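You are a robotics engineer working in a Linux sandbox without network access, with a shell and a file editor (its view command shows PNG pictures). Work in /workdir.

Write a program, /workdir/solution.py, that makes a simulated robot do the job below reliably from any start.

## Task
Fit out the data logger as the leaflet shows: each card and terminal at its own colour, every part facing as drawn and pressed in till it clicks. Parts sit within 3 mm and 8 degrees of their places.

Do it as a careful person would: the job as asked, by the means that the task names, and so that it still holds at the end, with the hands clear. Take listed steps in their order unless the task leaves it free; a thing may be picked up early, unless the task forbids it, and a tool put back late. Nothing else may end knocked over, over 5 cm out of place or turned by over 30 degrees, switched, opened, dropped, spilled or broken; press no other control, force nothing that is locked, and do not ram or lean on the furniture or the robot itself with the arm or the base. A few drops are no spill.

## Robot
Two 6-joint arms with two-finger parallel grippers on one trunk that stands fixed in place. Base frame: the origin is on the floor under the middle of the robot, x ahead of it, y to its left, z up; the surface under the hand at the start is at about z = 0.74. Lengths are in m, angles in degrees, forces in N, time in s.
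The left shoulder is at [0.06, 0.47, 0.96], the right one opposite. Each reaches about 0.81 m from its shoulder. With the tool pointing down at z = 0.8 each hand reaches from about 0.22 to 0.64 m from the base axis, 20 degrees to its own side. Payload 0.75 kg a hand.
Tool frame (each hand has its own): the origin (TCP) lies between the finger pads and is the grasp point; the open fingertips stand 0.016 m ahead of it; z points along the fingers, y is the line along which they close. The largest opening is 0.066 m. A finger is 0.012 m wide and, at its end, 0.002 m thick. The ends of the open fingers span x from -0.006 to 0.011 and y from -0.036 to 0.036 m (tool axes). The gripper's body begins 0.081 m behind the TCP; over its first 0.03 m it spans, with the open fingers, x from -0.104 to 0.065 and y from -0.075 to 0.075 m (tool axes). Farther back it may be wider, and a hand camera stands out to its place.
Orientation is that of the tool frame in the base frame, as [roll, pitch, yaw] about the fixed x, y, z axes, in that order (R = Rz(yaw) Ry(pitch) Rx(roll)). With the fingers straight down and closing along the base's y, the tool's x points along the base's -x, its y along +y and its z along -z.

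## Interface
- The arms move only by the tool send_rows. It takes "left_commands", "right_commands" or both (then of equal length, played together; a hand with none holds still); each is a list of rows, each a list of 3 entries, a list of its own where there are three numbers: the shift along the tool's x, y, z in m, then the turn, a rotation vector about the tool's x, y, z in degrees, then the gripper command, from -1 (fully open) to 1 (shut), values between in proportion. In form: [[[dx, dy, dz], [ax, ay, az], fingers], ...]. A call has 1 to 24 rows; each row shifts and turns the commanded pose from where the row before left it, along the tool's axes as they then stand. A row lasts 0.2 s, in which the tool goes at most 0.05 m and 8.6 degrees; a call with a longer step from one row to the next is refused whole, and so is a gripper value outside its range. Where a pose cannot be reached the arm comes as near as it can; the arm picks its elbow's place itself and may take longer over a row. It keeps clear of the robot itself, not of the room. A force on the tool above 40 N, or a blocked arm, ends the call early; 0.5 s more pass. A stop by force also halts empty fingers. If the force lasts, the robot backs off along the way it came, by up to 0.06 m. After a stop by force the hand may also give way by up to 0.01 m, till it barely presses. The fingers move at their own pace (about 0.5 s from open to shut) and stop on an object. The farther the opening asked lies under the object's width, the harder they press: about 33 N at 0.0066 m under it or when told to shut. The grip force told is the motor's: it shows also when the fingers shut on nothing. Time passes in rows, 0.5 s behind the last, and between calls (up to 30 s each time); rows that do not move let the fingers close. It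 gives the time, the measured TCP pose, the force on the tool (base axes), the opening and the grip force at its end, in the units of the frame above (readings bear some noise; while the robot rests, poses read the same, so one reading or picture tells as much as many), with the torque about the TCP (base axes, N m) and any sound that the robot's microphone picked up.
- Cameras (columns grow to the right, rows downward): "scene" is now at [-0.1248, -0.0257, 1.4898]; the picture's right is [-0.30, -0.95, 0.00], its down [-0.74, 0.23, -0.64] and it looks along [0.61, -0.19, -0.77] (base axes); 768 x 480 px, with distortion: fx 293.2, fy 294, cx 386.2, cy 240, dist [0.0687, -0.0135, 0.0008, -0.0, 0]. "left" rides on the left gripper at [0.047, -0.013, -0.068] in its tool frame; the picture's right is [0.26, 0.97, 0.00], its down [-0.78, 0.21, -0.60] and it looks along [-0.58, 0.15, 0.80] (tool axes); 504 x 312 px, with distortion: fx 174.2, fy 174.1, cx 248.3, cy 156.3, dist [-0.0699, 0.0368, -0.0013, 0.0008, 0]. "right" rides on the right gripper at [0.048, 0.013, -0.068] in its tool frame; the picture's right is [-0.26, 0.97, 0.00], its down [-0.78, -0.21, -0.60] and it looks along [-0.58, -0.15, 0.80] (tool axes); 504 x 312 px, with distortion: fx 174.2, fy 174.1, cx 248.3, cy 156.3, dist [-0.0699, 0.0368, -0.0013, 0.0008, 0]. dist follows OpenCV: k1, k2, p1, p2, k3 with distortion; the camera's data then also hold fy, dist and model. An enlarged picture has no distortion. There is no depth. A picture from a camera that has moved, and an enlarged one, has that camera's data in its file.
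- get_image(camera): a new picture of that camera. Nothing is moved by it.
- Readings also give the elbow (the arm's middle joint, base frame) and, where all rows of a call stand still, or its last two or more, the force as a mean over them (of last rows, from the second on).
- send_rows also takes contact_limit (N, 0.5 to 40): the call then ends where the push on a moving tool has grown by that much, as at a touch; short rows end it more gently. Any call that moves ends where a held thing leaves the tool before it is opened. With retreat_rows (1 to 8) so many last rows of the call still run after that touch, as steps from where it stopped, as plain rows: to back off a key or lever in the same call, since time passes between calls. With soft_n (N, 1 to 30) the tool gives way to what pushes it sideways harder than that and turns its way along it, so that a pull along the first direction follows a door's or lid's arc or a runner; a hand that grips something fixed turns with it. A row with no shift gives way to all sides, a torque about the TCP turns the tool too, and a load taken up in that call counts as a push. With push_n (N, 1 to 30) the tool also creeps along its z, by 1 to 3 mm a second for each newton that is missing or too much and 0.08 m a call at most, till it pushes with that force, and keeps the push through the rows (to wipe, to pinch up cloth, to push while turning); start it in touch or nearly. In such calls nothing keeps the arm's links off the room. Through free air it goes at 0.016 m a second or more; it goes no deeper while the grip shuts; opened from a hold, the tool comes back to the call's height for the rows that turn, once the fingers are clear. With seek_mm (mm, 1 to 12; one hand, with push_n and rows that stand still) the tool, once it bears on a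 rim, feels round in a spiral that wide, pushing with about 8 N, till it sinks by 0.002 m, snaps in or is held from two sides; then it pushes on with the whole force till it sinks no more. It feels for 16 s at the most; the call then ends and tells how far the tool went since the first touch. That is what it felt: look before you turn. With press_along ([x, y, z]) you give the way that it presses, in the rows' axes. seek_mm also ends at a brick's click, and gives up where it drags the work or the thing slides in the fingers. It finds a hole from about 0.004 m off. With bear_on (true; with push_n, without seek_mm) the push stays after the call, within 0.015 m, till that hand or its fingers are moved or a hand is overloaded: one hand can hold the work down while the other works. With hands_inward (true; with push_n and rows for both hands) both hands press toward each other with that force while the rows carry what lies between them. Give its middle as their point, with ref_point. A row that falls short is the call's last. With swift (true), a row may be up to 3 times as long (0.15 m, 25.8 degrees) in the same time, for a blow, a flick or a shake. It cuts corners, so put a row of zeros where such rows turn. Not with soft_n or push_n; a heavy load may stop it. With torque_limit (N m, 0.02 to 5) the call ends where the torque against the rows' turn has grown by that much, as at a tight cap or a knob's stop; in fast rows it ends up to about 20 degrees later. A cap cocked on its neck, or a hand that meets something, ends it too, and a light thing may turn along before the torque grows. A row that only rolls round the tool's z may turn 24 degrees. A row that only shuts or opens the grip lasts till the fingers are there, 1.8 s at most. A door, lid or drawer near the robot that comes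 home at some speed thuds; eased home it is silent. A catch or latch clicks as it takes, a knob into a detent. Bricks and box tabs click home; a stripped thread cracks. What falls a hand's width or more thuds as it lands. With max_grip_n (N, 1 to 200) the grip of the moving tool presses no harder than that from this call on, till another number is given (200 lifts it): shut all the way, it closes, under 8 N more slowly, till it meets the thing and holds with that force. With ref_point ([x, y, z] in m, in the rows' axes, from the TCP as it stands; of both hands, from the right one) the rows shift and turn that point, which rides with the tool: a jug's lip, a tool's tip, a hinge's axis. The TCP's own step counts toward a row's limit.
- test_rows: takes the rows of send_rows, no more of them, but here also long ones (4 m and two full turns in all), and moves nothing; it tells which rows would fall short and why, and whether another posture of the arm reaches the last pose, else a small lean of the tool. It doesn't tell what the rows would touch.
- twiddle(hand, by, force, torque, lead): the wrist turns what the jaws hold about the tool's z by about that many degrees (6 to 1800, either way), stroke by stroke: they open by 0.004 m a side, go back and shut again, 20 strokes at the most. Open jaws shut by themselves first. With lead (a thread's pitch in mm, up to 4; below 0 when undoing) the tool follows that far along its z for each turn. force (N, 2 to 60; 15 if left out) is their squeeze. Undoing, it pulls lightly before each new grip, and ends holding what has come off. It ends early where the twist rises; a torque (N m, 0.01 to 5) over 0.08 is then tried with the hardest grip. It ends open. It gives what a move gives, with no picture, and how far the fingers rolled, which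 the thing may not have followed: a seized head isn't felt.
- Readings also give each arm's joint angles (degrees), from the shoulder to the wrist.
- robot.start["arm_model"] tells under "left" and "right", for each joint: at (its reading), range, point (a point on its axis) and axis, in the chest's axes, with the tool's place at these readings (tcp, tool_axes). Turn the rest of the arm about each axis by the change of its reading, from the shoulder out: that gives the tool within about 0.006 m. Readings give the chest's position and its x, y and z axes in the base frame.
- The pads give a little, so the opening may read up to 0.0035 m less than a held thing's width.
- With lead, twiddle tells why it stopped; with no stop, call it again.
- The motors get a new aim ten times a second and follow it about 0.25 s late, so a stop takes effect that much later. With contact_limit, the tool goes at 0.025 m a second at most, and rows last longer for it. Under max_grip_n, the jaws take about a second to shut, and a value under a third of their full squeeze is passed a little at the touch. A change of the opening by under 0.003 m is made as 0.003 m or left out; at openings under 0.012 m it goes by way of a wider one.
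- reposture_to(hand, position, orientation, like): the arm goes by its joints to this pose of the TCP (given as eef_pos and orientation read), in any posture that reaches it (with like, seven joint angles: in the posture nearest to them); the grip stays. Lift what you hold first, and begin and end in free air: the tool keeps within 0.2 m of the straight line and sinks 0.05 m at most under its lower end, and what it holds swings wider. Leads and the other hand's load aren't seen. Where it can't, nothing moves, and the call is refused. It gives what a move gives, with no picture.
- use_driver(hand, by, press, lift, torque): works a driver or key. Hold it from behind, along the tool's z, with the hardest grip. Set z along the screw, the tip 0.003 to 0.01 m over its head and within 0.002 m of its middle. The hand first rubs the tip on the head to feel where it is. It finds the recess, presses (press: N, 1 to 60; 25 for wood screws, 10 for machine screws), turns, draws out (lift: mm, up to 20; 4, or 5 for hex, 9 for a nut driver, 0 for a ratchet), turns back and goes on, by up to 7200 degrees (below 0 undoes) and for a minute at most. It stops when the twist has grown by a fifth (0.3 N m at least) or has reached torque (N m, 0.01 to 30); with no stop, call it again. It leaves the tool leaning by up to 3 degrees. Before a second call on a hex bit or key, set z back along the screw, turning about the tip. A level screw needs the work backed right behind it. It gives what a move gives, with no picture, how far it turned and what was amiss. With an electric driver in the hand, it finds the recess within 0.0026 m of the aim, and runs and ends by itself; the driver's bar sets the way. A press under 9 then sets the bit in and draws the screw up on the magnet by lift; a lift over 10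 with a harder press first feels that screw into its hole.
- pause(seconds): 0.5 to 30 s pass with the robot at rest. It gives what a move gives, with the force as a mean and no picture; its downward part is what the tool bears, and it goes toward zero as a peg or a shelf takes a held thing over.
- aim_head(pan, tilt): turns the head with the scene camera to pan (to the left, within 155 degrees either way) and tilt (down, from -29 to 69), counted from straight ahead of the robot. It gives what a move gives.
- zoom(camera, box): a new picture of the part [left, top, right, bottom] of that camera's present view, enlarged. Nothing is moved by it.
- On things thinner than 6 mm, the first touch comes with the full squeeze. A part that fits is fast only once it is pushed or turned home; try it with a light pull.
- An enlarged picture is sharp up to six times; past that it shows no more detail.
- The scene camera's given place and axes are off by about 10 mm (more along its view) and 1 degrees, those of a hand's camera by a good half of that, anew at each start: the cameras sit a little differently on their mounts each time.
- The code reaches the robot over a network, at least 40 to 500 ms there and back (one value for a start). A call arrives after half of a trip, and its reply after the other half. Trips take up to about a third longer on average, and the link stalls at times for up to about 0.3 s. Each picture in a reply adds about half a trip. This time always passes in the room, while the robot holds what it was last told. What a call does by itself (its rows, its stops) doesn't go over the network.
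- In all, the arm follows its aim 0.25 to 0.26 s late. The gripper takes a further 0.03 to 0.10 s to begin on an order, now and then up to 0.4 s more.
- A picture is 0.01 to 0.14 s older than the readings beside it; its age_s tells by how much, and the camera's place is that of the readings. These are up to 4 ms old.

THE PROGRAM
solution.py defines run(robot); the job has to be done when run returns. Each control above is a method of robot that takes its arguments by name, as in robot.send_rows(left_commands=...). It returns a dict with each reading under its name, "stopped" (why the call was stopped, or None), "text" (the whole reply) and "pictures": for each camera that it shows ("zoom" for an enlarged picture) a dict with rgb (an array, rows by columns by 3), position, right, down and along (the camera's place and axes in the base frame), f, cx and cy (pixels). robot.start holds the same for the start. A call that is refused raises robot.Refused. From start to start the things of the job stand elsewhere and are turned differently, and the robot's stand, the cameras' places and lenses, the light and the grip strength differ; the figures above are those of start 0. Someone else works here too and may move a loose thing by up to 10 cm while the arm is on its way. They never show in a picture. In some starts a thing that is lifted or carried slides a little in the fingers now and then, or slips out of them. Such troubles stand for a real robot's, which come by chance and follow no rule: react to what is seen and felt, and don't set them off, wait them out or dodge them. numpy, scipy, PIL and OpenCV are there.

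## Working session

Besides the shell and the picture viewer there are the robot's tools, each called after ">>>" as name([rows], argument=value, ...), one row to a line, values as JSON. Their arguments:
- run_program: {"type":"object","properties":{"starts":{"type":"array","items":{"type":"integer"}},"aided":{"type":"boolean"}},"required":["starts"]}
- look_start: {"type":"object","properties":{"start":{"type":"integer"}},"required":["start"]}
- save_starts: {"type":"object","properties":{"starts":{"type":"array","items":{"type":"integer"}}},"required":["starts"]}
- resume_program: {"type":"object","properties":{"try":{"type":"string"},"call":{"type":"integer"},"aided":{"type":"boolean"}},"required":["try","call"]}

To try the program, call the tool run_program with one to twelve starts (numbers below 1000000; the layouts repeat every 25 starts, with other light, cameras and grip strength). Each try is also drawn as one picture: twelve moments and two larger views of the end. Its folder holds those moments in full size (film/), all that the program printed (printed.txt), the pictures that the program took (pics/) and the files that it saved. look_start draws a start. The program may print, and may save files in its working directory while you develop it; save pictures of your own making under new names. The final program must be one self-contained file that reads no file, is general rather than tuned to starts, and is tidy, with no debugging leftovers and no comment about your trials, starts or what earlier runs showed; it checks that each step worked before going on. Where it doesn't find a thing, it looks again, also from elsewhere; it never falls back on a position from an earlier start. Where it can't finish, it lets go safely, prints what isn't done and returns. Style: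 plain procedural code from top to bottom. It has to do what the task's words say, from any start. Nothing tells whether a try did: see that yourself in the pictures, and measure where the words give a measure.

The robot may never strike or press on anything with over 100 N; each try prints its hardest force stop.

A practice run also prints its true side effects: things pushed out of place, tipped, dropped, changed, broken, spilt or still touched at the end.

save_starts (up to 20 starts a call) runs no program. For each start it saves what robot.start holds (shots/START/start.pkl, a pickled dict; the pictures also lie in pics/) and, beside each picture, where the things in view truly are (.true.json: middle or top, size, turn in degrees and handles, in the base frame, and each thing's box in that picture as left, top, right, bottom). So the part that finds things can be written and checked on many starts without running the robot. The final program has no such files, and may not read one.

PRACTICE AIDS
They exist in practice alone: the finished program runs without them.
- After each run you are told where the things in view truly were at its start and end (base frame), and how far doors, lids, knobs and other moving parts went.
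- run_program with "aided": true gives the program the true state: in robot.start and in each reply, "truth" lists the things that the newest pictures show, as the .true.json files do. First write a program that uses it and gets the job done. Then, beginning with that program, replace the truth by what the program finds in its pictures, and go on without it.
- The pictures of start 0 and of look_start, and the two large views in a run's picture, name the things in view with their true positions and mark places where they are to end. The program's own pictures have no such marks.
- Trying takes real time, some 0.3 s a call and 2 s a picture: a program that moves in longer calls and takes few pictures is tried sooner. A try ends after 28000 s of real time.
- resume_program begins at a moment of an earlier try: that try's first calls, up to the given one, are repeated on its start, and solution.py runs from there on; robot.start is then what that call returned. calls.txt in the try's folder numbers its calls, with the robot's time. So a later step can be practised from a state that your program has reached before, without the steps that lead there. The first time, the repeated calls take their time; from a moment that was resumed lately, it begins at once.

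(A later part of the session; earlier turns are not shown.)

```bash
cd /workdir; ls; wc -l src/*.py; cat src/build.sh; cat src/a_shapes.py src/b_things.py
```

```text
dev
pics
runs
shots
solution.py
src
start0
v
  151 src/a_shapes.py
  131 src/b_things.py
  199 src/c_vision.py
  239 src/d_arms.py
   58 src/dbg.py
  142 src/e_see.py
  220 src/e_seek.py
  173 src/f_plan.py
  284 src/g_job.py
   18 src/t0.py
   59 src/t1.py
   55 src/t2.py
   40 src/t3.py
   51 src/t4.py
 1820 total
#!/bin/bash
# build.sh [job file]: dev build;  build.sh final: tidy build;  build.sh resume RUNDIR CALL
cd /workdir/src
cat [a-f]_*.py > ../dev/lib.py
if [ "$1" = final ]; then cat [a-g]_*.py | grep -v '#D$' > ../solution.py
elif [ "$1" = resume ]; then cat [a-g]_*.py dbg.py > ../solution.py
python3 -c "
import pickle,base64
print('RESUME =',repr(($3,base64.b64encode(pickle.load(open('/workdir/runs/$2/log.pkl','rb'))['MARKS'][$3]).decode())))" >> ../solution.py
else cat [a-f]_*.py ${1:-g_job.py} dbg.py > ../solution.py; fi
python3 -c "import ast;ast.parse(open('/workdir/solution.py').read())"
python3 ../dev/undef.py
"""Fits out the data logger: four cards, the retainer, the radio and three terminals.

Every thing is known by its shape and is found by laying that shape's edges on the cameras' pictures. A planner
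chooses the hand and the grip, and sets a part down on the way where no single grip serves. Lengths are in mm,
angles in degrees, poses are 4 x 4 matrices in the base frame.
"""
import cv2
import numpy as np
from numpy.linalg import inv, norm
from scipy.spatial import cKDTree
from scipy.spatial.transform import Rotation

RANDOM = np.random.default_rng(0)


# ---------------------------------------------------------------- poses

def pose(R=np.eye(3), p=(0, 0, 0)):
    T = np.tile(np.eye(4), np.shape(R)[:-2] + (1, 1))
    T[..., :3, :3] = R
    T[..., :3, 3] = p
    return T


def shift(x=0.0, y=0.0, z=0.0):
    return pose(p=(x, y, z))


def spin(axis, angle):
    """A turn, or many, about one coordinate axis."""
    a = np.radians(angle)
    i, j = (axis + 1) % 3, (axis + 2) % 3
    T = np.tile(np.eye(4), np.shape(a) + (1, 1))
    T[..., i, i] = T[..., j, j] = np.cos(a)
    T[..., j, i], T[..., i, j] = np.sin(a), -np.sin(a)
    return T


def turn_of(T):
    return Rotation.from_matrix(T[..., :3, :3]).as_rotvec(degrees=True)


def nudged(T, x, pivot):
    """T shifted by x[:3] and turned by x[3:] about the pivot, for one x or many."""
    R = Rotation.from_rotvec(x[..., 3:], degrees=True).as_matrix()
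    return pose(R, pivot + x[..., :3] - R @ pivot) @ T


def apply(T, P):
    P = np.asarray(P, float)
    moved_points = P @ np.swapaxes(T[..., :3, :3], -1, -2)
    return moved_points + (T[..., None, :3, 3] if T.ndim > 2 and P.ndim > 1 else T[..., :3, 3])


def unit(v):
    return v / np.maximum(norm(v, axis=-1, keepdims=True), 1e-12)


def first_of(row):
    return row[0]


def doubt(sizes, axes=np.eye(4)):
    """The covariance of a shift and a turn that are uncertain by these sizes along the given axes."""
    R = np.kron(np.eye(2), axes[:3, :3])
    return R @ np.diag(np.square(sizes)) @ R.T


# ---------------------------------------------------------------- shapes

def ring(x0, x1, y0, y1, z, r=0.0):
    """A rectangle at height z, anticlockwise, with corners of radius r."""
    if r == 0:
        return np.array([[x1, y1, z], [x0, y1, z], [x0, y0, z], [x1, y0, z]], float)
    corners = [(x1 - r, y1 - r), (x0 + r, y1 - r), (x0 + r, y0 + r), (x1 - r, y0 + r)]
    return np.array([[x + r * np.cos(a), y + r * np.sin(a), z] for k, (x, y) in enumerate(corners)
                     for a in np.radians(90 * k + np.arange(0, 91, 30))])


def circle(x, y, z, r):
    a = np.radians(np.arange(0, 360, 22.5))
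    return np.c_[x + r * np.cos(a), y + r * np.sin(a), np.full(len(a), z)]


def loft(*rings):
    """A convex solid through rings of equally many corners, given from the bottom up."""
    V = np.array(rings, float)
    W = np.roll(V, -1, 1)
    side = unit(np.cross(W[1:] - V[:-1], V[1:] - W[:-1]))
    caps = unit(np.cross(V, W).sum(1)[[0, -1]]) * [[-1], [1]]
    n = V.shape[1]
    around = np.concatenate([np.tile(caps[0], (1, n, 1)), side, np.tile(caps[1], (1, n, 1))])
    edges = np.concatenate([np.stack([V, W, around[:-1], around[1:]], 2).reshape(-1, 4, 3),
                            np.stack([V[:-1], V[1:], np.roll(side, 1, 1), side], 2).reshape(-1, 4, 3)])
    normals = np.r_[side.reshape(-1, 3), caps]
    corners = V.reshape(-1, 3)
    return dict(edges=edges, sharp=(edges[:, 2] * edges[:, 3]).sum(1) < 0.8, corners=corners,
                planes=np.c_[normals, -(normals @ corners.T).max(1)])


def box(x0, x1, y0, y1, z0, z1, r=0.0):
    return loft(ring(x0, x1, y0, y1, z0, r), ring(x0, x1, y0, y1, z1, r))


def rod(x, y, r, z0, z1):
    return loft(circle(x, y, z0, r), circle(x, y, z1, r))


def pebble(x0, x1, y0, y1, z0, z1, r):
    """A box with all its edges rounded."""
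    steps = [(r - r * np.sin(a), r - r * np.cos(a)) for a in np.radians([10, 37, 63, 90])]
    levels = [(z0 + dz, e) for e, dz in steps] + [(z1 - dz, e) for e, dz in steps[::-1]]
    return loft(*[ring(x0 + e, x1 - e, y0 + e, y1 - e, z, r - e) for z, e in levels])


def line(points, normal=(0, 0, 1)):
    """A line through the points that is seen from the side of the normal and hides nothing."""
    V = np.array(points, float)
    n = np.tile(normal, (len(V) - 1, 1))
    return dict(edges=np.stack([V[:-1], V[1:], n, n], 1), sharp=np.ones(len(n), bool), corners=V, planes=None)


def mark(outline):
    """An outline drawn on a top face. Its short normal keeps it out of grazing views."""
    return line(np.r_[outline, outline[:1]], (0, 0, 0.1))


def moved(shapes, T):
    out = []
    for s in shapes:
        edges = s['edges'] @ T[:3, :3].T
        edges[:, :2] += T[:3, 3]
        planes = None if s['planes'] is None else s['planes'] @ inv(T)
        out.append(dict(s, edges=edges, corners=apply(T, s['corners']), planes=planes))
    return out


def wall(x0, x1, y0, y1, z0, z1, cut_x, cut_y):
    """A box whose top is bevelled at x1 and at y0."""
    return loft(ring(x0, x1, y0, y1, z0), ring(x0, x1, y0, y1, z1 - cut_x - cut_y),
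                ring(x0, x1 - cut_x, y0 + cut_y, y1, z1))


def pocket(x, y, hx, hy, thick, z0, z1, lead, cheek=None):
    """Walls with a lead-in round an opening of half sizes hx, hy; with cheek, the long sides are only stubs."""
    spans = [(-hx, hx)] if cheek is None else [(-hx, cheek - hx), (hx - cheek, hx)]
    walls = [wall(-hx - thick, -hx, -hy - thick, hy + thick, z0, z1, lead, 0)]
    walls += [wall(a, b, hy, hy + thick, z0, z1, 0, lead) for a, b in spans]
    return moved(walls + moved(walls, spin(2, 180)), shift(x, y))


# ---------------------------------------------------------------- the things of the job
# The chassis' frame has its origin on the jig under the middle of the chassis, x to the rear and y to the left.

TABLE = 740.0
JIG = 8.0
BOARD = 21.6
TIP = np.array([2.6, 0, 16])  # the middle of the fingertips in the tool's frame
SLOTS = {'power card': 62, 'processor card': 34, 'input card': 6, 'memory card': -22}
RACK = (142, 182, 222, 262)
SOCKETS = {'two way terminal': (2, 62), 'three way terminal': (3, 18), 'four way terminal': (4, -34)}
# The logarithms of red and of blue against green, beside those of the grey jig.
TINTS = {'table': (-0.27, 0.23), 'power card': (0.95, 0), 'processor card': (0.23, 0.65), 'input card': (-0.68, -0.38),
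         'memory card': (0.2, -1.1), 'card retainer': (0.02, -0.04), 'radio module': (-0.52, 0.5),
         'two way terminal': (0.6, -0.75), 'three way terminal': (-0.57, -0.54), 'four way terminal': (0, -0.02)}


def fixture_shapes():
    """The jig with its rack, and the empty chassis on it."""
    shapes = [box(-128, 111.5, -300, 300, -JIG, 0, 10), box(-68, 68, -100, 100, 0, 20, 5),
              box(-65, 65, -96.5, 96.5, 20, BOARD, 4), box(-47, -37, -81, -71, BOARD, 23)]
    rim = [box(-72.5, -69.5, -104.4, 104.4, 0, 4.2), box(-69.5, 69.5, -104.4, -101.4, 0, 4.2)]
    shapes += rim + moved(rim, spin(2, 180))
    shapes += [mark(circle(x, y, BOARD, 2.4)) for x in (-59, 59) for y in (-91, 91)]
    for y in SLOTS.values():
        shapes += [box(-29, -21, y - 8, y + 8, BOARD, 22.6)] + pocket(30, y, 15.5, 1.3, 3, BOARD, 28.6, 1.2)
        shapes += pocket(20, y, 35.25, 1.3, 4, BOARD, 51.7, 2, 4.75)
    for y in RACK:
        shapes += pocket(0, y, 35.25, 1.3, 4, 0, 22, 2, 4.75)
    for y in (86, -46):
        shapes += [rod(44, y, 5, BOARD, 82.1), loft(circle(44, y, 82.1, 2.5), circle(44, y, 88.3, 2.5),
                                                    circle(44, y, 89.3, 1.5))]
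    for ways, y in SOCKETS.values():
        shapes += pocket(-50, y, 6.4, 3.75 * ways + 0.4, 2, BOARD, 29.3, 1)
    return shapes + pocket(28, -76, 15.4, 10.4, 2, BOARD, 26.8, 1)


def grips_across(axis, width, points, cost=0.0):
    """Tool poses in a part's frame that close along one of its axes with the fingertips at one of the points."""
    across = (spin(2, 90), np.eye(4), spin(0, 90))[axis]
    return [(shift(*p) @ across @ spin(1, angle) @ spin(2, flip) @ shift(*-TIP), width, cost)
            for p in points for angle in range(0, 360, 6) for flip in (0, 180)]


def resting(shapes, middle, up):
    """The pose in which a part lies on the plane z = 0 with that side up and its middle over the origin."""
    T = pose(Rotation.align_vectors([[0, 0, 1]], [unit(np.array(up, float))])[0].as_matrix()) @ shift(*-middle)
    return shift(z=-min(apply(T, s['corners'])[:, 2].min() for s in shapes)) @ T


def make_part(name, shapes, middle, homes, depth, grips, ups, presses):
    """The first of the shapes has the part's colour. homes: where it may end. depth: how far it goes in. ups: the
    sides that can lie up. presses: where a finger presses it home. rough: the shapes by which it is looked for.
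    twins: the turns that leave those the same, and that only its holes tell apart."""
    middle = np.array(middle, float)
    return dict(name=name, shapes=shapes, middle=middle, homes=homes, depth=depth, presses=presses,
                grips=np.array([g[0] for g in grips]), widths=np.array([g[1] for g in grips]),
                costs=np.array([g[2] for g in grips]), rests=[resting(shapes, middle, up) for up in ups],
                corners=np.concatenate([s['corners'] for s in shapes] + [[middle]]), rough=shapes, twins=[np.eye(4)],
                T=None, lodged=False, done=False, votes=[], margin=np.inf)


def make_card(name):
    shapes = [pebble(-28, 4, -7, 7, 56, 74, 2), box(-35, 35, -0.8, 0.8, 5.4, 60), box(-5, 25, -0.8, 0.8, 0, 5.4),
              mark(ring(-25.5, 1.5, -4, 4, 74.1))]
    grips = grips_across(1, 14, [(-6, 0, 62)]) + grips_across(1, 14, [(-18, 0, 62)], 0.5)
    grips += grips_across(0, 32, [(-12, 0, 66)], 3.0)
    return make_part(name, shapes, (-4, 0, 48), [shift(20, SLOTS[name], BOARD)], 24.7, grips,
                     [(0, 1, 0.1), (0, -1, 0.1)], [(-4, 0, 74)])


def make_retainer():
    holes = [mark(circle(0, y, 10, 2.7)) for y in (-66, 66)]
    shapes = [box(-7, 7, -73, 73, 0, 10, 3)] + holes + moved(holes, shift(z=10) @ spin(1, 180))
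    turns = [np.eye(4)] + [shift(z=5) @ spin(axis, 180) @ shift(z=-5) for axis in range(3)]
    grips = sum((grips_across(0, 14, [(0, y, 5)], (y / 45) ** 2) for y in (-66, -54, -40, -20, 0, 20, 40, 54, 66)), [])
    return make_part('card retainer', shapes, (0, 0, 5), [shift(44, 20, 82.1) @ T for T in turns], 7.2, grips,
                     [(0, 0, 1), (1, 0, 0)], [(0, -55, 10), (0, 55, 10)])


def make_radio():
    antenna = loft(circle(11, 0, 24.2, 2.9), circle(11, 0, 25.7, 3.9), circle(11, 0, 47, 3.9), circle(11, 0, 48.5, 2.9))
    shapes = [pebble(-18, 18, -12, 12, 7.3, 19.4, 2), box(-15, 15, -10, 10, 0, 7.3), box(-14, 4, -9, 9, 19.4, 20.4),
              rod(11, 0, 2.9, 19.4, 24.2), antenna]
    grips = grips_across(0, 36, [(0, 0, 12.5)]) + grips_across(1, 24, [(0, 0, 12.5)])
    grips += grips_across(2, 20.4, [(-6, 0, 10.2)], 1.0)
    grips += [(shift(11, 0, 36) @ spin(2, a) @ G, width, cost) for a in range(0, 180, 15)
              for G, width, cost in grips_across(0, 8, [(0, 0, 0)], 5.0) if G[2, 2] < -0.3]
    return make_part('radio module', shapes, (0, 0, 12), [shift(28, -76, BOARD)], 5.2, grips,
                     [(0, 0, 1), (0, 1, 0), (0, -1, 0), (1, 0, 0), (-1, 0, 0)], [(-4, 0, 20.4)])


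def make_terminal(name):
    ways, y = SOCKETS[name]
    w = 3.75 * ways
    shapes = [loft(ring(-5.3, 5.3, 0.7 - w, w - 0.7, 0), ring(-6, 6, -w, w, 0.7), ring(-6, 6, -w, w, 20)),
              box(-4, 6, -w, w, 20, 23)]
    for s in shapes:
        real = (s['edges'][:, :2, 2] != 20).any(1) | (s['edges'][:, :2, 0] < 0).all(1)
        s.update(edges=s['edges'][real], sharp=s['sharp'][real])
    holes = []
    for place in 7.5 * np.arange(ways) - w + 3.75:
        holes += [mark(circle(1, place, 23, 2.65))] + moved([mark(ring(10.8, 14.1, place - 1.5, place + 1.5, 6))], spin(1, -90))
    grips = grips_across(1, 2 * w, [(0, 0, 14)]) + grips_across(0, 12, [(0, 0, 14)], 0.5)
    grips += grips_across(2, 23, [(0.5, 0, 11.5)], 0.5)
    part = make_part(name, shapes + holes, (0, 0, 11.5), [shift(-50, y, BOARD)], 7.7, grips,
                     [(0, 0, 1), (1, 0, 0), (0, 1, 0)], [(1, 0, 23)])
    turns = [spin(0, a) @ spin(2, b) for a in range(0, 360, 90 if ways == 3 else 180) for b in (0, 180)]
    return dict(part, rough=[box(-6, 6, -w, w, 0, 23)], holes=holes, twins=shift(z=11.5) @ turns @ shift(z=-11.5))


FIXTURE = fixture_shapes()
PARTS = [make_card(name) for name in reversed(SLOTS)] + [make_retainer(), make_radio()]
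PARTS += [make_terminal(name) for name in SOCKETS]
CARD_PLACES = np.array([shift(y=y) for y in RACK] + [shift(20, y, BOARD + 6) for y in SLOTS.values()])  # unclicked
WORLD = {'chassis': None, 'scene': np.eye(4), 'clicks': 0}


def standing_shapes(but=None):
    """In the chassis' frame: the fixture and those parts that stand in it."""
    shapes = list(FIXTURE)
    for part in PARTS:
        if part is not but and part['lodged']:
            shapes += moved(part['shapes'], inv(WORLD['chassis']) @ part['T'])
    return shapes


def loose_shapes(but=None):
    return [s for part in PARTS if part is not but and part['T'] is not None and not part['lodged']
            for s in moved(part['shapes'], part['T'])]
```

```bash
cd /workdir; cat src/c_vision.py
```

```text
# ---------------------------------------------------------------- laying shapes on pictures

def camera_pose(picture):
    axes = np.c_[picture['right'], picture['down'], picture['along']]
    return pose(Rotation.from_matrix(axes).as_matrix(), np.array(picture['position']) * 1000)


def tone_of(rgb):
    return cv2.GaussianBlur(np.log(rgb.astype(np.float32) + 25), (0, 0), 0.8)


def tint_of(rgb):
    tone = np.log(cv2.GaussianBlur(rgb, (0, 0), 1).astype(np.float32) + 8)
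    return tone[..., [0, 2]] - tone[..., 1:2]


def flow_of(tone, grain):
    """The edges at each pixel as a vector at twice their angle, of length near 1 where they are clear."""
    dx, dy = cv2.Sobel(tone, cv2.CV_32F, 1, 0) / 4, cv2.Sobel(tone, cv2.CV_32F, 0, 1) / 4
    xx, xy, yy = (dx * dx).sum(2), (dx * dy).sum(2), (dy * dy).sum(2)
    return (np.dstack([xx - yy, 2 * xy]) / (xx + yy + grain ** 2)[..., None]).astype(np.float32)


def make_view(camera, picture, T, cover=()):
    """An enlarged picture, taken from T with the shapes of cover in the way, made ready for finding edges."""
    rgb = np.ascontiguousarray(picture['rgb'])
    tone = tone_of(rgb)
    grain = 2.0 * np.median(norm(tone[2:] - tone[:-2], axis=2)) + 0.01
    return dict(camera=camera, rgb=rgb, tone=tone, grain=grain, flow=flow_of(tone, 2 * grain), T=T, cover=list(cover),
                f=float(picture['f']), c=np.array([picture['cx'], picture['cy']], float))


def project(view, P):
    Q = apply(inv(view['T']), P)
    return Q[..., :2] / np.maximum(Q[..., 2:], 1e-3) * view['f'] + view['c']


def inside(view, uv, margin=4):
    height, width = view['rgb'].shape[:2]
    return (uv > margin).all(-1) & (uv < [width - 1 - margin, height - 1 - margin]).all(-1)


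def sample(image, uv):
    flat = uv.astype(np.float32).reshape(-1, uv.shape[-2], 2)
    out = cv2.remap(image, flat, None, cv2.INTER_LINEAR, borderMode=cv2.BORDER_REPLICATE)
    return out.reshape(uv.shape[:-1] + image.shape[2:])


def hidden(P, eye, shapes):
    """Which of the points P lie behind or in one of the solids, seen from the eye."""
    out = np.zeros(len(P), bool)
    ray = P - eye
    length = norm(ray, axis=1)
    for s in shapes:
        if s['planes'] is None:
            continue
        low, high = s['corners'].min(0), s['corners'].max(0)
        middle = (low + high) / 2 - eye
        along = np.clip(ray @ middle / length ** 2, 0, 1)
        near = np.flatnonzero(~out & (norm(along[:, None] * ray - middle, axis=1) < norm(high - low) / 2))
        if len(near):
            a = s['planes'][:, :3] @ eye + s['planes'][:, 3] + 0.01
            b = ray[near] @ s['planes'][:, :3].T
            t = -a / np.where(np.abs(b) < 1e-9, 1e-9, b)
            out[near] = np.where(b <= -1e-9, t, 0).max(1).clip(0) < np.where(b > -1e-9, t, 1).min(1).clip(None, 1)
    return out


def edge_points(shapes, T, view, gap=5.0):
    """Points about gap pixels apart on the edges that the view shows of the shapes at T; their pixels and normals."""
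    edges = np.concatenate([s['edges'] for s in shapes])
    sharp = np.concatenate([s['sharp'] for s in shapes])
    eye = apply(inv(T), view['T'][:3, 3])
    facing = (unit(eye - edges[:, 0])[:, None] * edges[:, 2:]).sum(2)
    index = np.flatnonzero(np.where(sharp, facing.max(1) > 0.03, facing[:, 0] * facing[:, 1] < 0))
    a, b = edges[index, 0], edges[index, 1]
    steps = norm(np.cross(b - a, unit(a + b - 2 * eye)), axis=1) * view['f'] / norm((a + b) / 2 - eye, axis=1) / gap
    marks = np.arange(0.5, steps.sum())
    k = np.searchsorted(np.cumsum(steps), marks)
    part = (np.cumsum(steps)[k] - marks) / steps[k]
    P, way = a[k] + (b - a)[k] * part[:, None], unit(b - a)[k]
    uv = project(view, apply(T, P))
    keep = np.flatnonzero(inside(view, uv))
    lifted = P[keep] + 0.3 * unit(eye - P[keep])
    keep = keep[~hidden(lifted, eye, shapes) & ~hidden(apply(T, lifted), view['T'][:3, 3], view['cover'])]
    tangent = unit(project(view, apply(T, P[keep] + 0.1 * way[keep])) - uv[keep])
    view['last'] = index[k][keep], part[keep]  #D
    return P[keep], uv[keep], tangent[:, ::-1] * [1, -1]


def find_edges(view, uv, normal, reach):
    """For each point the offsets along its normal of the steps in colour near it, and how clear they are."""
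    offsets = np.arange(-reach - 2, reach + 2.1, 1.0)
    across = uv[:, None] + offsets[:, None] * normal[:, None]
    along = normal[:, None, ::-1] * [1, -1]
    profile = sum(sample(view['tone'], across + k * along) for k in (-2, -1, 0, 1, 2)) / 5
    slope = norm(profile[:, 2:] - profile[:, :-2], axis=2)
    a, b, c = slope[:, :-2], slope[:, 1:-1], slope[:, 2:]
    peak = (b >= a) & (b > c)
    place = offsets[2:-2] + np.where(peak, 0.5 * (c - a) / np.maximum(2 * b - a - c, 1e-6), 0)
    clear = peak * b ** 3 / (b ** 3 + view['grain'] ** 3)
    return place, clear * (0.5 + 0.5 * b / (b + 4 * view['grain']))


def fit(shapes, T, views, spread, pivot, x, reaches=(6, 3)):
    """Refines the nudge x of T till the shapes' edges lie on those of the views.

    Gives the nudge, the share of the edges that were found, and the information matrix."""
    prior = inv(spread)
    score, H = 0.0, prior
    for reach in reaches:
        sets = [(view, *edge_points(shapes, nudged(T, x, pivot), view)) for view in views]
        sets = [(view, P, uv, normal, *find_edges(view, uv, normal, reach)) for view, P, uv, normal in sets
                if len(P) > 8]
        if not sets:
            return x, 0.0, prior
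        for blur in np.geomspace(reach / 2, max(0.8, reach / 6), 6):
            H, g, hits = prior.copy(), -prior @ x, []
            for view, P, first, normal, place, clear in sets:
                X = apply(nudged(T, x, pivot), P)
                uv = project(view, X)
                gaps = place - ((uv - first) * normal).sum(1)[:, None]
                pulls = clear * np.exp(-0.5 * (gaps / blur) ** 2)
                total = pulls.sum(1)
                gap, weight = (pulls * gaps).sum(1) / (total + 1e-9), total / (total + 0.15) / (3 * blur ** 2)
                depth = (X - view['T'][:3, 3]) @ view['T'][:3, 2]
                d = np.c_[normal * view['f'], -((uv - view['c']) * normal).sum(1)] @ view['T'][:3, :3].T
                J = np.c_[d, np.radians(np.cross(X - pivot - x[:3], d))] / depth[:, None]
                H += J.T @ (J * weight[:, None])
                g += J.T @ (gap * weight)
                hits.append(pulls.max(1))
            x = x + np.linalg.solve(H, g)
            score = np.concatenate(hits).mean()
    return x, score, H


def edge_hits(view, uv, normal):
    """How well the view shows an edge at each of these pixels."""
    place, clear = find_edges(view, uv, normal, 2)
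    return (clear * np.exp(-0.5 * place ** 2)).max(1)


def evidence(shapes, T, view):
    """How many more of the shapes' edge points the view shows than it lacks, roughly."""
    _, uv, normal = edge_points(shapes, T, view, 2.0)
    return (edge_hits(view, uv, normal) - 0.3).sum() if len(uv) > 7 else 0.0


def agreement(shapes, T, view):
    """How well a close view shows the shapes at T, by those edges that it would not show without them.

    The edges of their main direction count for no more than the rest."""
    _, uv, normal = edge_points(shapes, T, view, 2.0)
    shown = len(uv) / (len(edge_points(shapes, T, dict(view, cover=[]), 2.0)[0]) + 1)
    fresh = view['known'].query(np.c_[uv, 2 * doubled(normal)])[0] > 2.2
    if fresh.sum() < 25:
        return 0.0
    hits, ways = edge_hits(view, uv[fresh], normal[fresh]), doubled(normal[fresh])
    alike = ways @ ways.T > 0.7
    main = alike[alike.sum(1).argmax()]
    return np.sqrt(hits[main].sum() * hits[~main].sum() / (main.sum() + 2) / ((~main).sum() + 2)) * min(0.4 + shown, 1)


def doubled(normal):
    """Directions in the form of a view's flow, in which opposite ones are the same."""
    return np.c_[normal[:, 0] ** 2 - normal[:, 1] ** 2, 2 * normal[:, 0] * normal[:, 1]].astype(np.float32)


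def locate(shapes, T, views, spread, pivot, count=4000):
    """Searches the poses near T, within the covariance spread about the pivot, for the one that the views show."""
    sets = []
    for view in views:
        P, uv, normal = edge_points(shapes, T, view, 3.0)
        chosen = RANDOM.permutation(len(P))[:160]
        if len(P) > 8:
            sets.append((view, P[chosen], doubled(normal[chosen])))
    if not sets:
        return dict(T=T, x=np.zeros(6), score=0.0, merit=0.0, H=inv(spread))
    root = np.linalg.cholesky(spread)
    view, P, _ = sets[0]
    trial = project(view, apply(nudged(T, RANDOM.normal(size=(50, 6)) @ root.T, pivot), P))
    scatter = np.median(norm(trial - np.median(trial, 0), axis=2))
    best = np.zeros((1, 6))
    for size, keep in ((1.3, 60), (0.4, 30), (0.15, count)):
        Z = best[RANDOM.integers(len(best), size=count)] + size * RANDOM.normal(size=(count, 6))
        poses, blur = nudged(T, Z @ root.T, pivot), float(np.clip(size * scatter / 6, 1.2, 8))
        merit = sum((sample(cv2.GaussianBlur(view['flow'], (0, 0), blur), project(view, apply(poses, P))) * way)
                    .sum(2).mean(1) for view, P, way in sets)
        best = Z[np.argsort(-merit * np.exp(-0.004 * (Z ** 2).sum(1)))[:keep]]
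    pixels = project(sets[0][0], apply(nudged(T, best[:400] @ root.T, pivot), sets[0][1]))
    fresh, results = np.ones(len(pixels), bool), [fit(shapes, T, views, spread, pivot, np.zeros(6))]
    while fresh.any() and len(results) < 4:
        k = fresh.argmax()
        fresh &= norm(pixels - pixels[k], axis=2).mean(1) > 3
        results.append(fit(shapes, T, views, spread, pivot, root @ best[k]))
    merit, x, score, H = max(((r[1] - 0.002 * r[0] @ inv(spread) @ r[0], *r) for r in results), key=first_of)
    return dict(T=nudged(T, x, pivot), x=x, score=score, merit=merit, H=H)
```

```bash
cd /workdir; cat src/d_arms.py
```

```text
# ---------------------------------------------------------------- the arms

SIDE = {'left': 1, 'right': -1}
LOW = np.array([-175, -104, 12, -175, 0, -175])
HIGH = np.array([175, 70, 178, 175, 126, 175])
STICTION = np.array([0.04, 0.6, 0.2, 0.0, 0.05, 0.0])
ARMS = {hand: dict(grip=-1.0, lead=np.array([0, -1.1, -0.4, 0, 0, 0]), slack=np.zeros(6), error=np.zeros(9),
                   doubt=np.diag(np.square([1.5, 1.5, 2, 2.5, 2.5, 2.5, 10, 10, 5])), held=None) for hand in SIDE}


def frames(hand, q):
    """The frames of the six joints and of the tool, for one set of joint angles or many."""
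    q, s = np.asarray(q, float), SIDE[hand]
    waist = shift(60, 470 * s, 960) @ spin(2, -s * q[..., 0])
    shoulder = waist @ spin(1, q[..., 1])
    elbow = shoulder @ shift(60, 0, 300) @ spin(1, q[..., 2])
    forearm = elbow @ shift(z=300) @ spin(2, -s * q[..., 3])
    wrist = forearm @ spin(1, q[..., 4])
    roll = wrist @ spin(2, -s * q[..., 5])
    return waist, shoulder, elbow, forearm, wrist, roll, roll @ shift(z=199.7)


def jacobian(hand, q):
    """The tool's shift and turn for each degree of each joint."""
    F, s = frames(hand, q), SIDE[hand]
    axes = np.array([-s * F[k][:3, 2] if k in (0, 3, 5) else F[k][:3, 1] for k in range(6)])
    levers = np.array([F[6][:3, 3] - F[k][:3, 3] for k in range(6)])
    return np.r_[np.radians(np.cross(axes, levers)).T, axes.T]


def solve_joints(hand, T):
    """The joint angles that put an ideal arm's tool at T; where that is too far, the arm is stretched."""
    s = SIDE[hand]
    d = T[..., :3, 3] - 199.7 * T[..., :3, 2] - [60, 470 * s, 960]
    upper, offset = np.hypot(60, 300), np.arctan2(60, 300)
    cosine = ((d ** 2).sum(-1) - upper ** 2 - 300 ** 2) / (600 * upper)
    bend = np.arccos(cosine.clip(-1, 1))
    lift = np.arctan2(np.hypot(d[..., 0], d[..., 1]), d[..., 2])
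    lift = lift - np.arctan2(300 * np.sin(bend), upper + 300 * np.cos(bend))
    heading = np.arctan2(d[..., 1], d[..., 0])
    R = spin(1, -np.degrees(lift + bend)) @ spin(2, -np.degrees(heading)) @ T
    return np.degrees(np.stack([-s * heading, lift - offset, bend + offset, -s * np.arctan2(R[..., 1, 2], R[..., 0, 2]),
                                np.arccos(R[..., 2, 2].clip(-1, 1)), -s * np.arctan2(R[..., 2, 1], -R[..., 2, 0])], -1))


def tool_at(hand, q):
    """Where the tool truly is when the joints read q, by what the hand's camera has shown of the arm's errors."""
    error = ARMS[hand]['error']
    return shift(*error[6:]) @ frames(hand, q + error[:6])[6]


def joints_for(hand, T):
    """What the joints read when the tool truly is at T."""
    error = ARMS[hand]['error']
    q = solve_joints(hand, shift(*-error[6:]) @ T) - error[:6]
    return (q + 180) % 360 - 180


def tool_now(hand):
    return tool_at(hand, ARMS[hand]['q'])


def tool_doubt(hand):
    """How the tool's true pose hangs on the arm's errors, and how uncertain it therefore is."""
    arm = ARMS[hand]
    J = np.c_[jacobian(hand, arm['q'] + arm['error'][:6]), np.eye(6)[:, :3]]
    return J, J @ arm['doubt'] @ J.T + doubt([0.3, 0.3, 0.3, 0.1, 0.1, 0.1])


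def leaning(heading, lean, flip=0):
    """The tool pointing down and leaning toward the heading; with a flip of 180 its camera is on the upper side."""
    return spin(2, heading) @ spin(1, 180 - np.asarray(lean, float)) @ spin(2, flip)


def note_pose(hand, T):
    """Takes in a read pose of the tool. The farther the arm has gone, the less its known errors hold."""
    arm = ARMS[hand]
    q = solve_joints(hand, T)
    travel = min(np.abs(q - arm.get('q', q)).max(), 40.0)
    arm['read'], arm['q'] = T, q
    if np.trace(tool_doubt(hand)[1][:3, :3]) < 36:
        arm['doubt'] = arm['doubt'] + np.diag(np.square([0.02, 0.03, 0.04, 0.07, 0.06, 0.07, 0.1, 0.1, 0.1])) * travel


def note_reply(reply):
    for hand in SIDE:
        turn = Rotation.from_euler('xyz', reply[hand + '_orientation'], degrees=True).as_matrix()
        note_pose(hand, pose(turn, np.array(reply[hand + '_eef_pos']) * 1000))
        ARMS[hand]['width'] = reply[hand + '_gripper_width'] * 1000
        ARMS[hand]['force'] = np.array(reply[hand + '_force'])  #D
    WORLD['clicks'] += 'snap' in str(reply.get('heard'))
    if reply.get('heard'): print('  heard', reply['heard'])  #D
    return reply


def jump(robot, hand, q):
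    """Goes by the joints to q, which also makes the commanded pose known."""
    arm = ARMS[hand]
    T = frames(hand, np.maximum(q + arm['lead'], LOW + 4))[6]
    note_reply(robot.reposture_to(hand=hand, position=(T[:3, 3] / 1000).tolist(), like=np.insert(q, 2, 0).tolist(),
                                  orientation=Rotation.from_matrix(T[:3, :3]).as_euler('xyz', degrees=True).tolist()))
    arm.update(aim=T, slack=np.zeros(6), adrift=False)


def anchor(robot, hand):
    """After a stop or a push, which leave the commanded pose unknown, commands the arm to stay where it is."""
    if ARMS[hand]['adrift']:
        jump(robot, hand, ARMS[hand]['q'])


def send(robot, hand, aims, hold=1, **options):
    """Commands the tool through the poses, a row for each, in steps of whole tenths of a mm. Gives the last reply."""
    arm, rows = ARMS[hand], []
    for T in aims:
        step = inv(arm['aim']) @ T
        step[:3, 3] = step[:3, 3].round(1)
        rows.append([(step[:3, 3] / 1000).tolist(), turn_of(step).tolist(), arm['grip']])
        arm['aim'] = arm['aim'] @ step
    rows += [[[0, 0, 0], [0, 0, 0], arm['grip']]] * hold
    for k in range(0, len(rows), 24):
        reply = note_reply(robot.send_rows(**{hand + '_commands': rows[k:k + 24]}, **options))
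        if reply['stopped'] or options:
            print('  stop:', reply['stopped'], arm['force'])  #D
            arm['adrift'] = True
            break
    return reply


def between(hand, a, b, pace):
    """Joint angles from a to b, a left out, so close that the tool goes less than pace and 7.5 degrees at a time."""
    T = frames(hand, np.linspace(a, b, 21))[6]
    D = inv(T[:-1]) @ T[1:]
    count = 20 * max(norm(D[:, :3, 3], axis=1).max() / pace, norm(turn_of(D), axis=1).max() / 7.5)
    return np.linspace(a, b, int(count) + 2)[1:]


def follow(robot, hand, path, pace=35.0):
    """Leads the joints through the path, ahead of them by their sag and stiction."""
    anchor(robot, hand)
    arm = ARMS[hand]
    last, command, commands = arm['q'], solve_joints(hand, arm['aim']), []
    for goal in path:
        for q in between(hand, last, goal, pace):
            arm['slack'] = np.clip(arm['slack'] + 8 * (q - last), -STICTION, STICTION)
            wanted = np.maximum(q + arm['lead'] + arm['slack'], LOW + 4)
            commands += list(between(hand, command, wanted, max(pace, 20.0) + 12))
            last, command = q, wanted
    return send(robot, hand, frames(hand, commands)[6])


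def straight(hand, T):
    """Joint angles along the straight way from where the tool is to T, as far as the arm can follow it."""
    start = tool_now(hand)
    x = np.r_[T[:3, 3] - start[:3, 3], turn_of(T @ inv(start))]
    shares = np.linspace(0, 1, int(norm(x[:3]) / 15) + 2)[1:]
    path = joints_for(hand, nudged(start, shares[:, None] * x, start[:3, 3]))
    steps = np.abs(np.diff(np.r_[[ARMS[hand]['q']], path], axis=0)).max(1)
    good = (steps < 90) & (path > LOW).all(1) & (path < HIGH).all(1)
    return path[np.logical_and.accumulate(good)]


def glide(robot, hand, T, pace=20.0):
    """Moves the tool straight to T. Tells whether it could set out for all the way and was not stopped."""
    path = straight(hand, T)
    if not len(path):
        return False
    return not follow(robot, hand, path, pace)['stopped'] and norm(tool_at(hand, path[-1]) - T) < 0.1


def steer(robot, hand, T, points):
    """One small step that takes the points, which ride with the tool, toward their places at T.

    Shoulder and elbow stick when they turn back, so the other joints stand in for them where they can."""
    anchor(robot, hand)
    arm, now, middle = ARMS[hand], tool_now(hand), np.mean(points, 0)
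    J = jacobian(hand, arm['q'] + arm['error'][:6])
    J[:3] += np.radians(np.cross(J[3:].T, now[:3, :3] @ middle)).T
    x = np.r_[apply(T, middle) - apply(now, middle), turn_of(T @ inv(now))] * [0.6, 0.6, 1, 0.5, 0.5, 0.5]
    fineness = 1 / np.array([0.3, 0.3, 0.6] + [18 / max(norm(points - middle, axis=1).max(), 30)] * 3)
    A, b = J * fineness[:, None], x * fineness
    options = []
    for free in ([1, 1, 1, 1, 1, 1], [1, 0, 1, 1, 1, 1], [1, 1, 0, 1, 1, 1], [1, 0, 0, 1, 1, 1]):
        step = np.linalg.solve((A * free).T @ (A * free) + 0.2 * np.eye(6), (A * free).T @ b)
        options.append((((A @ step - b) ** 2).sum() + 5 * (step * arm['slack'] < 0)[1:3].sum(), step))
    step = min(options, key=lambda option: option[0])[1]
    step = step / max(np.abs(step).max() / 4, 1)
    slack = np.clip(arm['slack'] + 8 * step, -STICTION, STICTION)
    command = solve_joints(hand, arm['aim'])
    wanted = np.maximum(command + step + slack - arm['slack'], LOW + 4)
    arm['slack'] = slack
    return send(robot, hand, frames(hand, between(hand, command, wanted, 6))[6])


def gap_to(hand, T, points):
    """How far the points that ride with the tool are off their plumb lines at T at worst, and how high the lowest is."""
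    gaps = apply(tool_now(hand), points) - apply(T, points)
    return norm(gaps[:, :2], axis=1).max(), gaps[:, 2].min()


def sink(robot, hand, T, points, pace, give=9.0, steered=True):
    """Lowers the points that ride with the tool to their places at T, or till the arm has given way by give mm.

    Unless it is steered, it goes aside wherever it is pushed. Gives the height that is left."""
    arm, behind = ARMS[hand], 0.0
    for _ in range(50):
        off, high = gap_to(hand, T, points)
        if behind > give or high < 0.7 and (off < 0.7 or high < -1 or not steered):
            break
        step = np.clip(high - steered * off, 0.3, pace)
        if steer(robot, hand, shift(z=high - step) @ T if steered else shift(z=-step) @ tool_now(hand), points)['stopped']:
            break
        gone = high - gap_to(hand, T, points)[1]
        if VERBOSE: print('    sink', np.round(gap_to(hand, T, points), 1), (apply(tool_now(hand), points) - apply(T, points)).mean(0).round(1), turn_of(tool_now(hand) @ inv(T)).round(1), arm['force'], (solve_joints(hand, arm['aim']) - arm['q']).round(1))  #D
        behind = 0.0 if gone > max(step / 2, 0.5) else behind + step - gone
        if steered and not behind:
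            arm['lead'] = solve_joints(hand, arm['aim']) - arm['q'] - arm['slack']
    return gap_to(hand, T, points)[1]


def set_fingers(robot, hand, opening):
    """Opens the fingers to that width, or shuts them with 0. Gives the width that they have come to."""
    anchor(robot, hand)
    ARMS[hand]['grip'] = float(np.clip(1 - opening / 33, -1, 1))
    send(robot, hand, [], 4)
    return ARMS[hand]['width']


def finger_shapes(width):
    w = width / 2
    return [loft(*[ring(x0, x1, *sorted([s * (w + inner), s * (w + outer)]), z) for x0, x1, inner, outer, z in
                   ((-28, 33, 4, 26, -52), (-22, 32, 3, 25, -35), (-3.3, 8.5, -0.7, 2.8, 17))]) for s in (-1, 1)]


def finger_outline(width):
    """The fingers' edges as their own hand's camera sees them."""
    edge = np.array([[13.7, 15.5, -15], [7.5, 1.76, 16], [7.5, 0, 16], [-2.3, 0, 16], [-18.8, 4.5, -30]])
    return [line(((edge + [0, width / 2, 0]) * [1, s, 1])[::s], (1, 0, 0)) for s in (-1, 1)]
```

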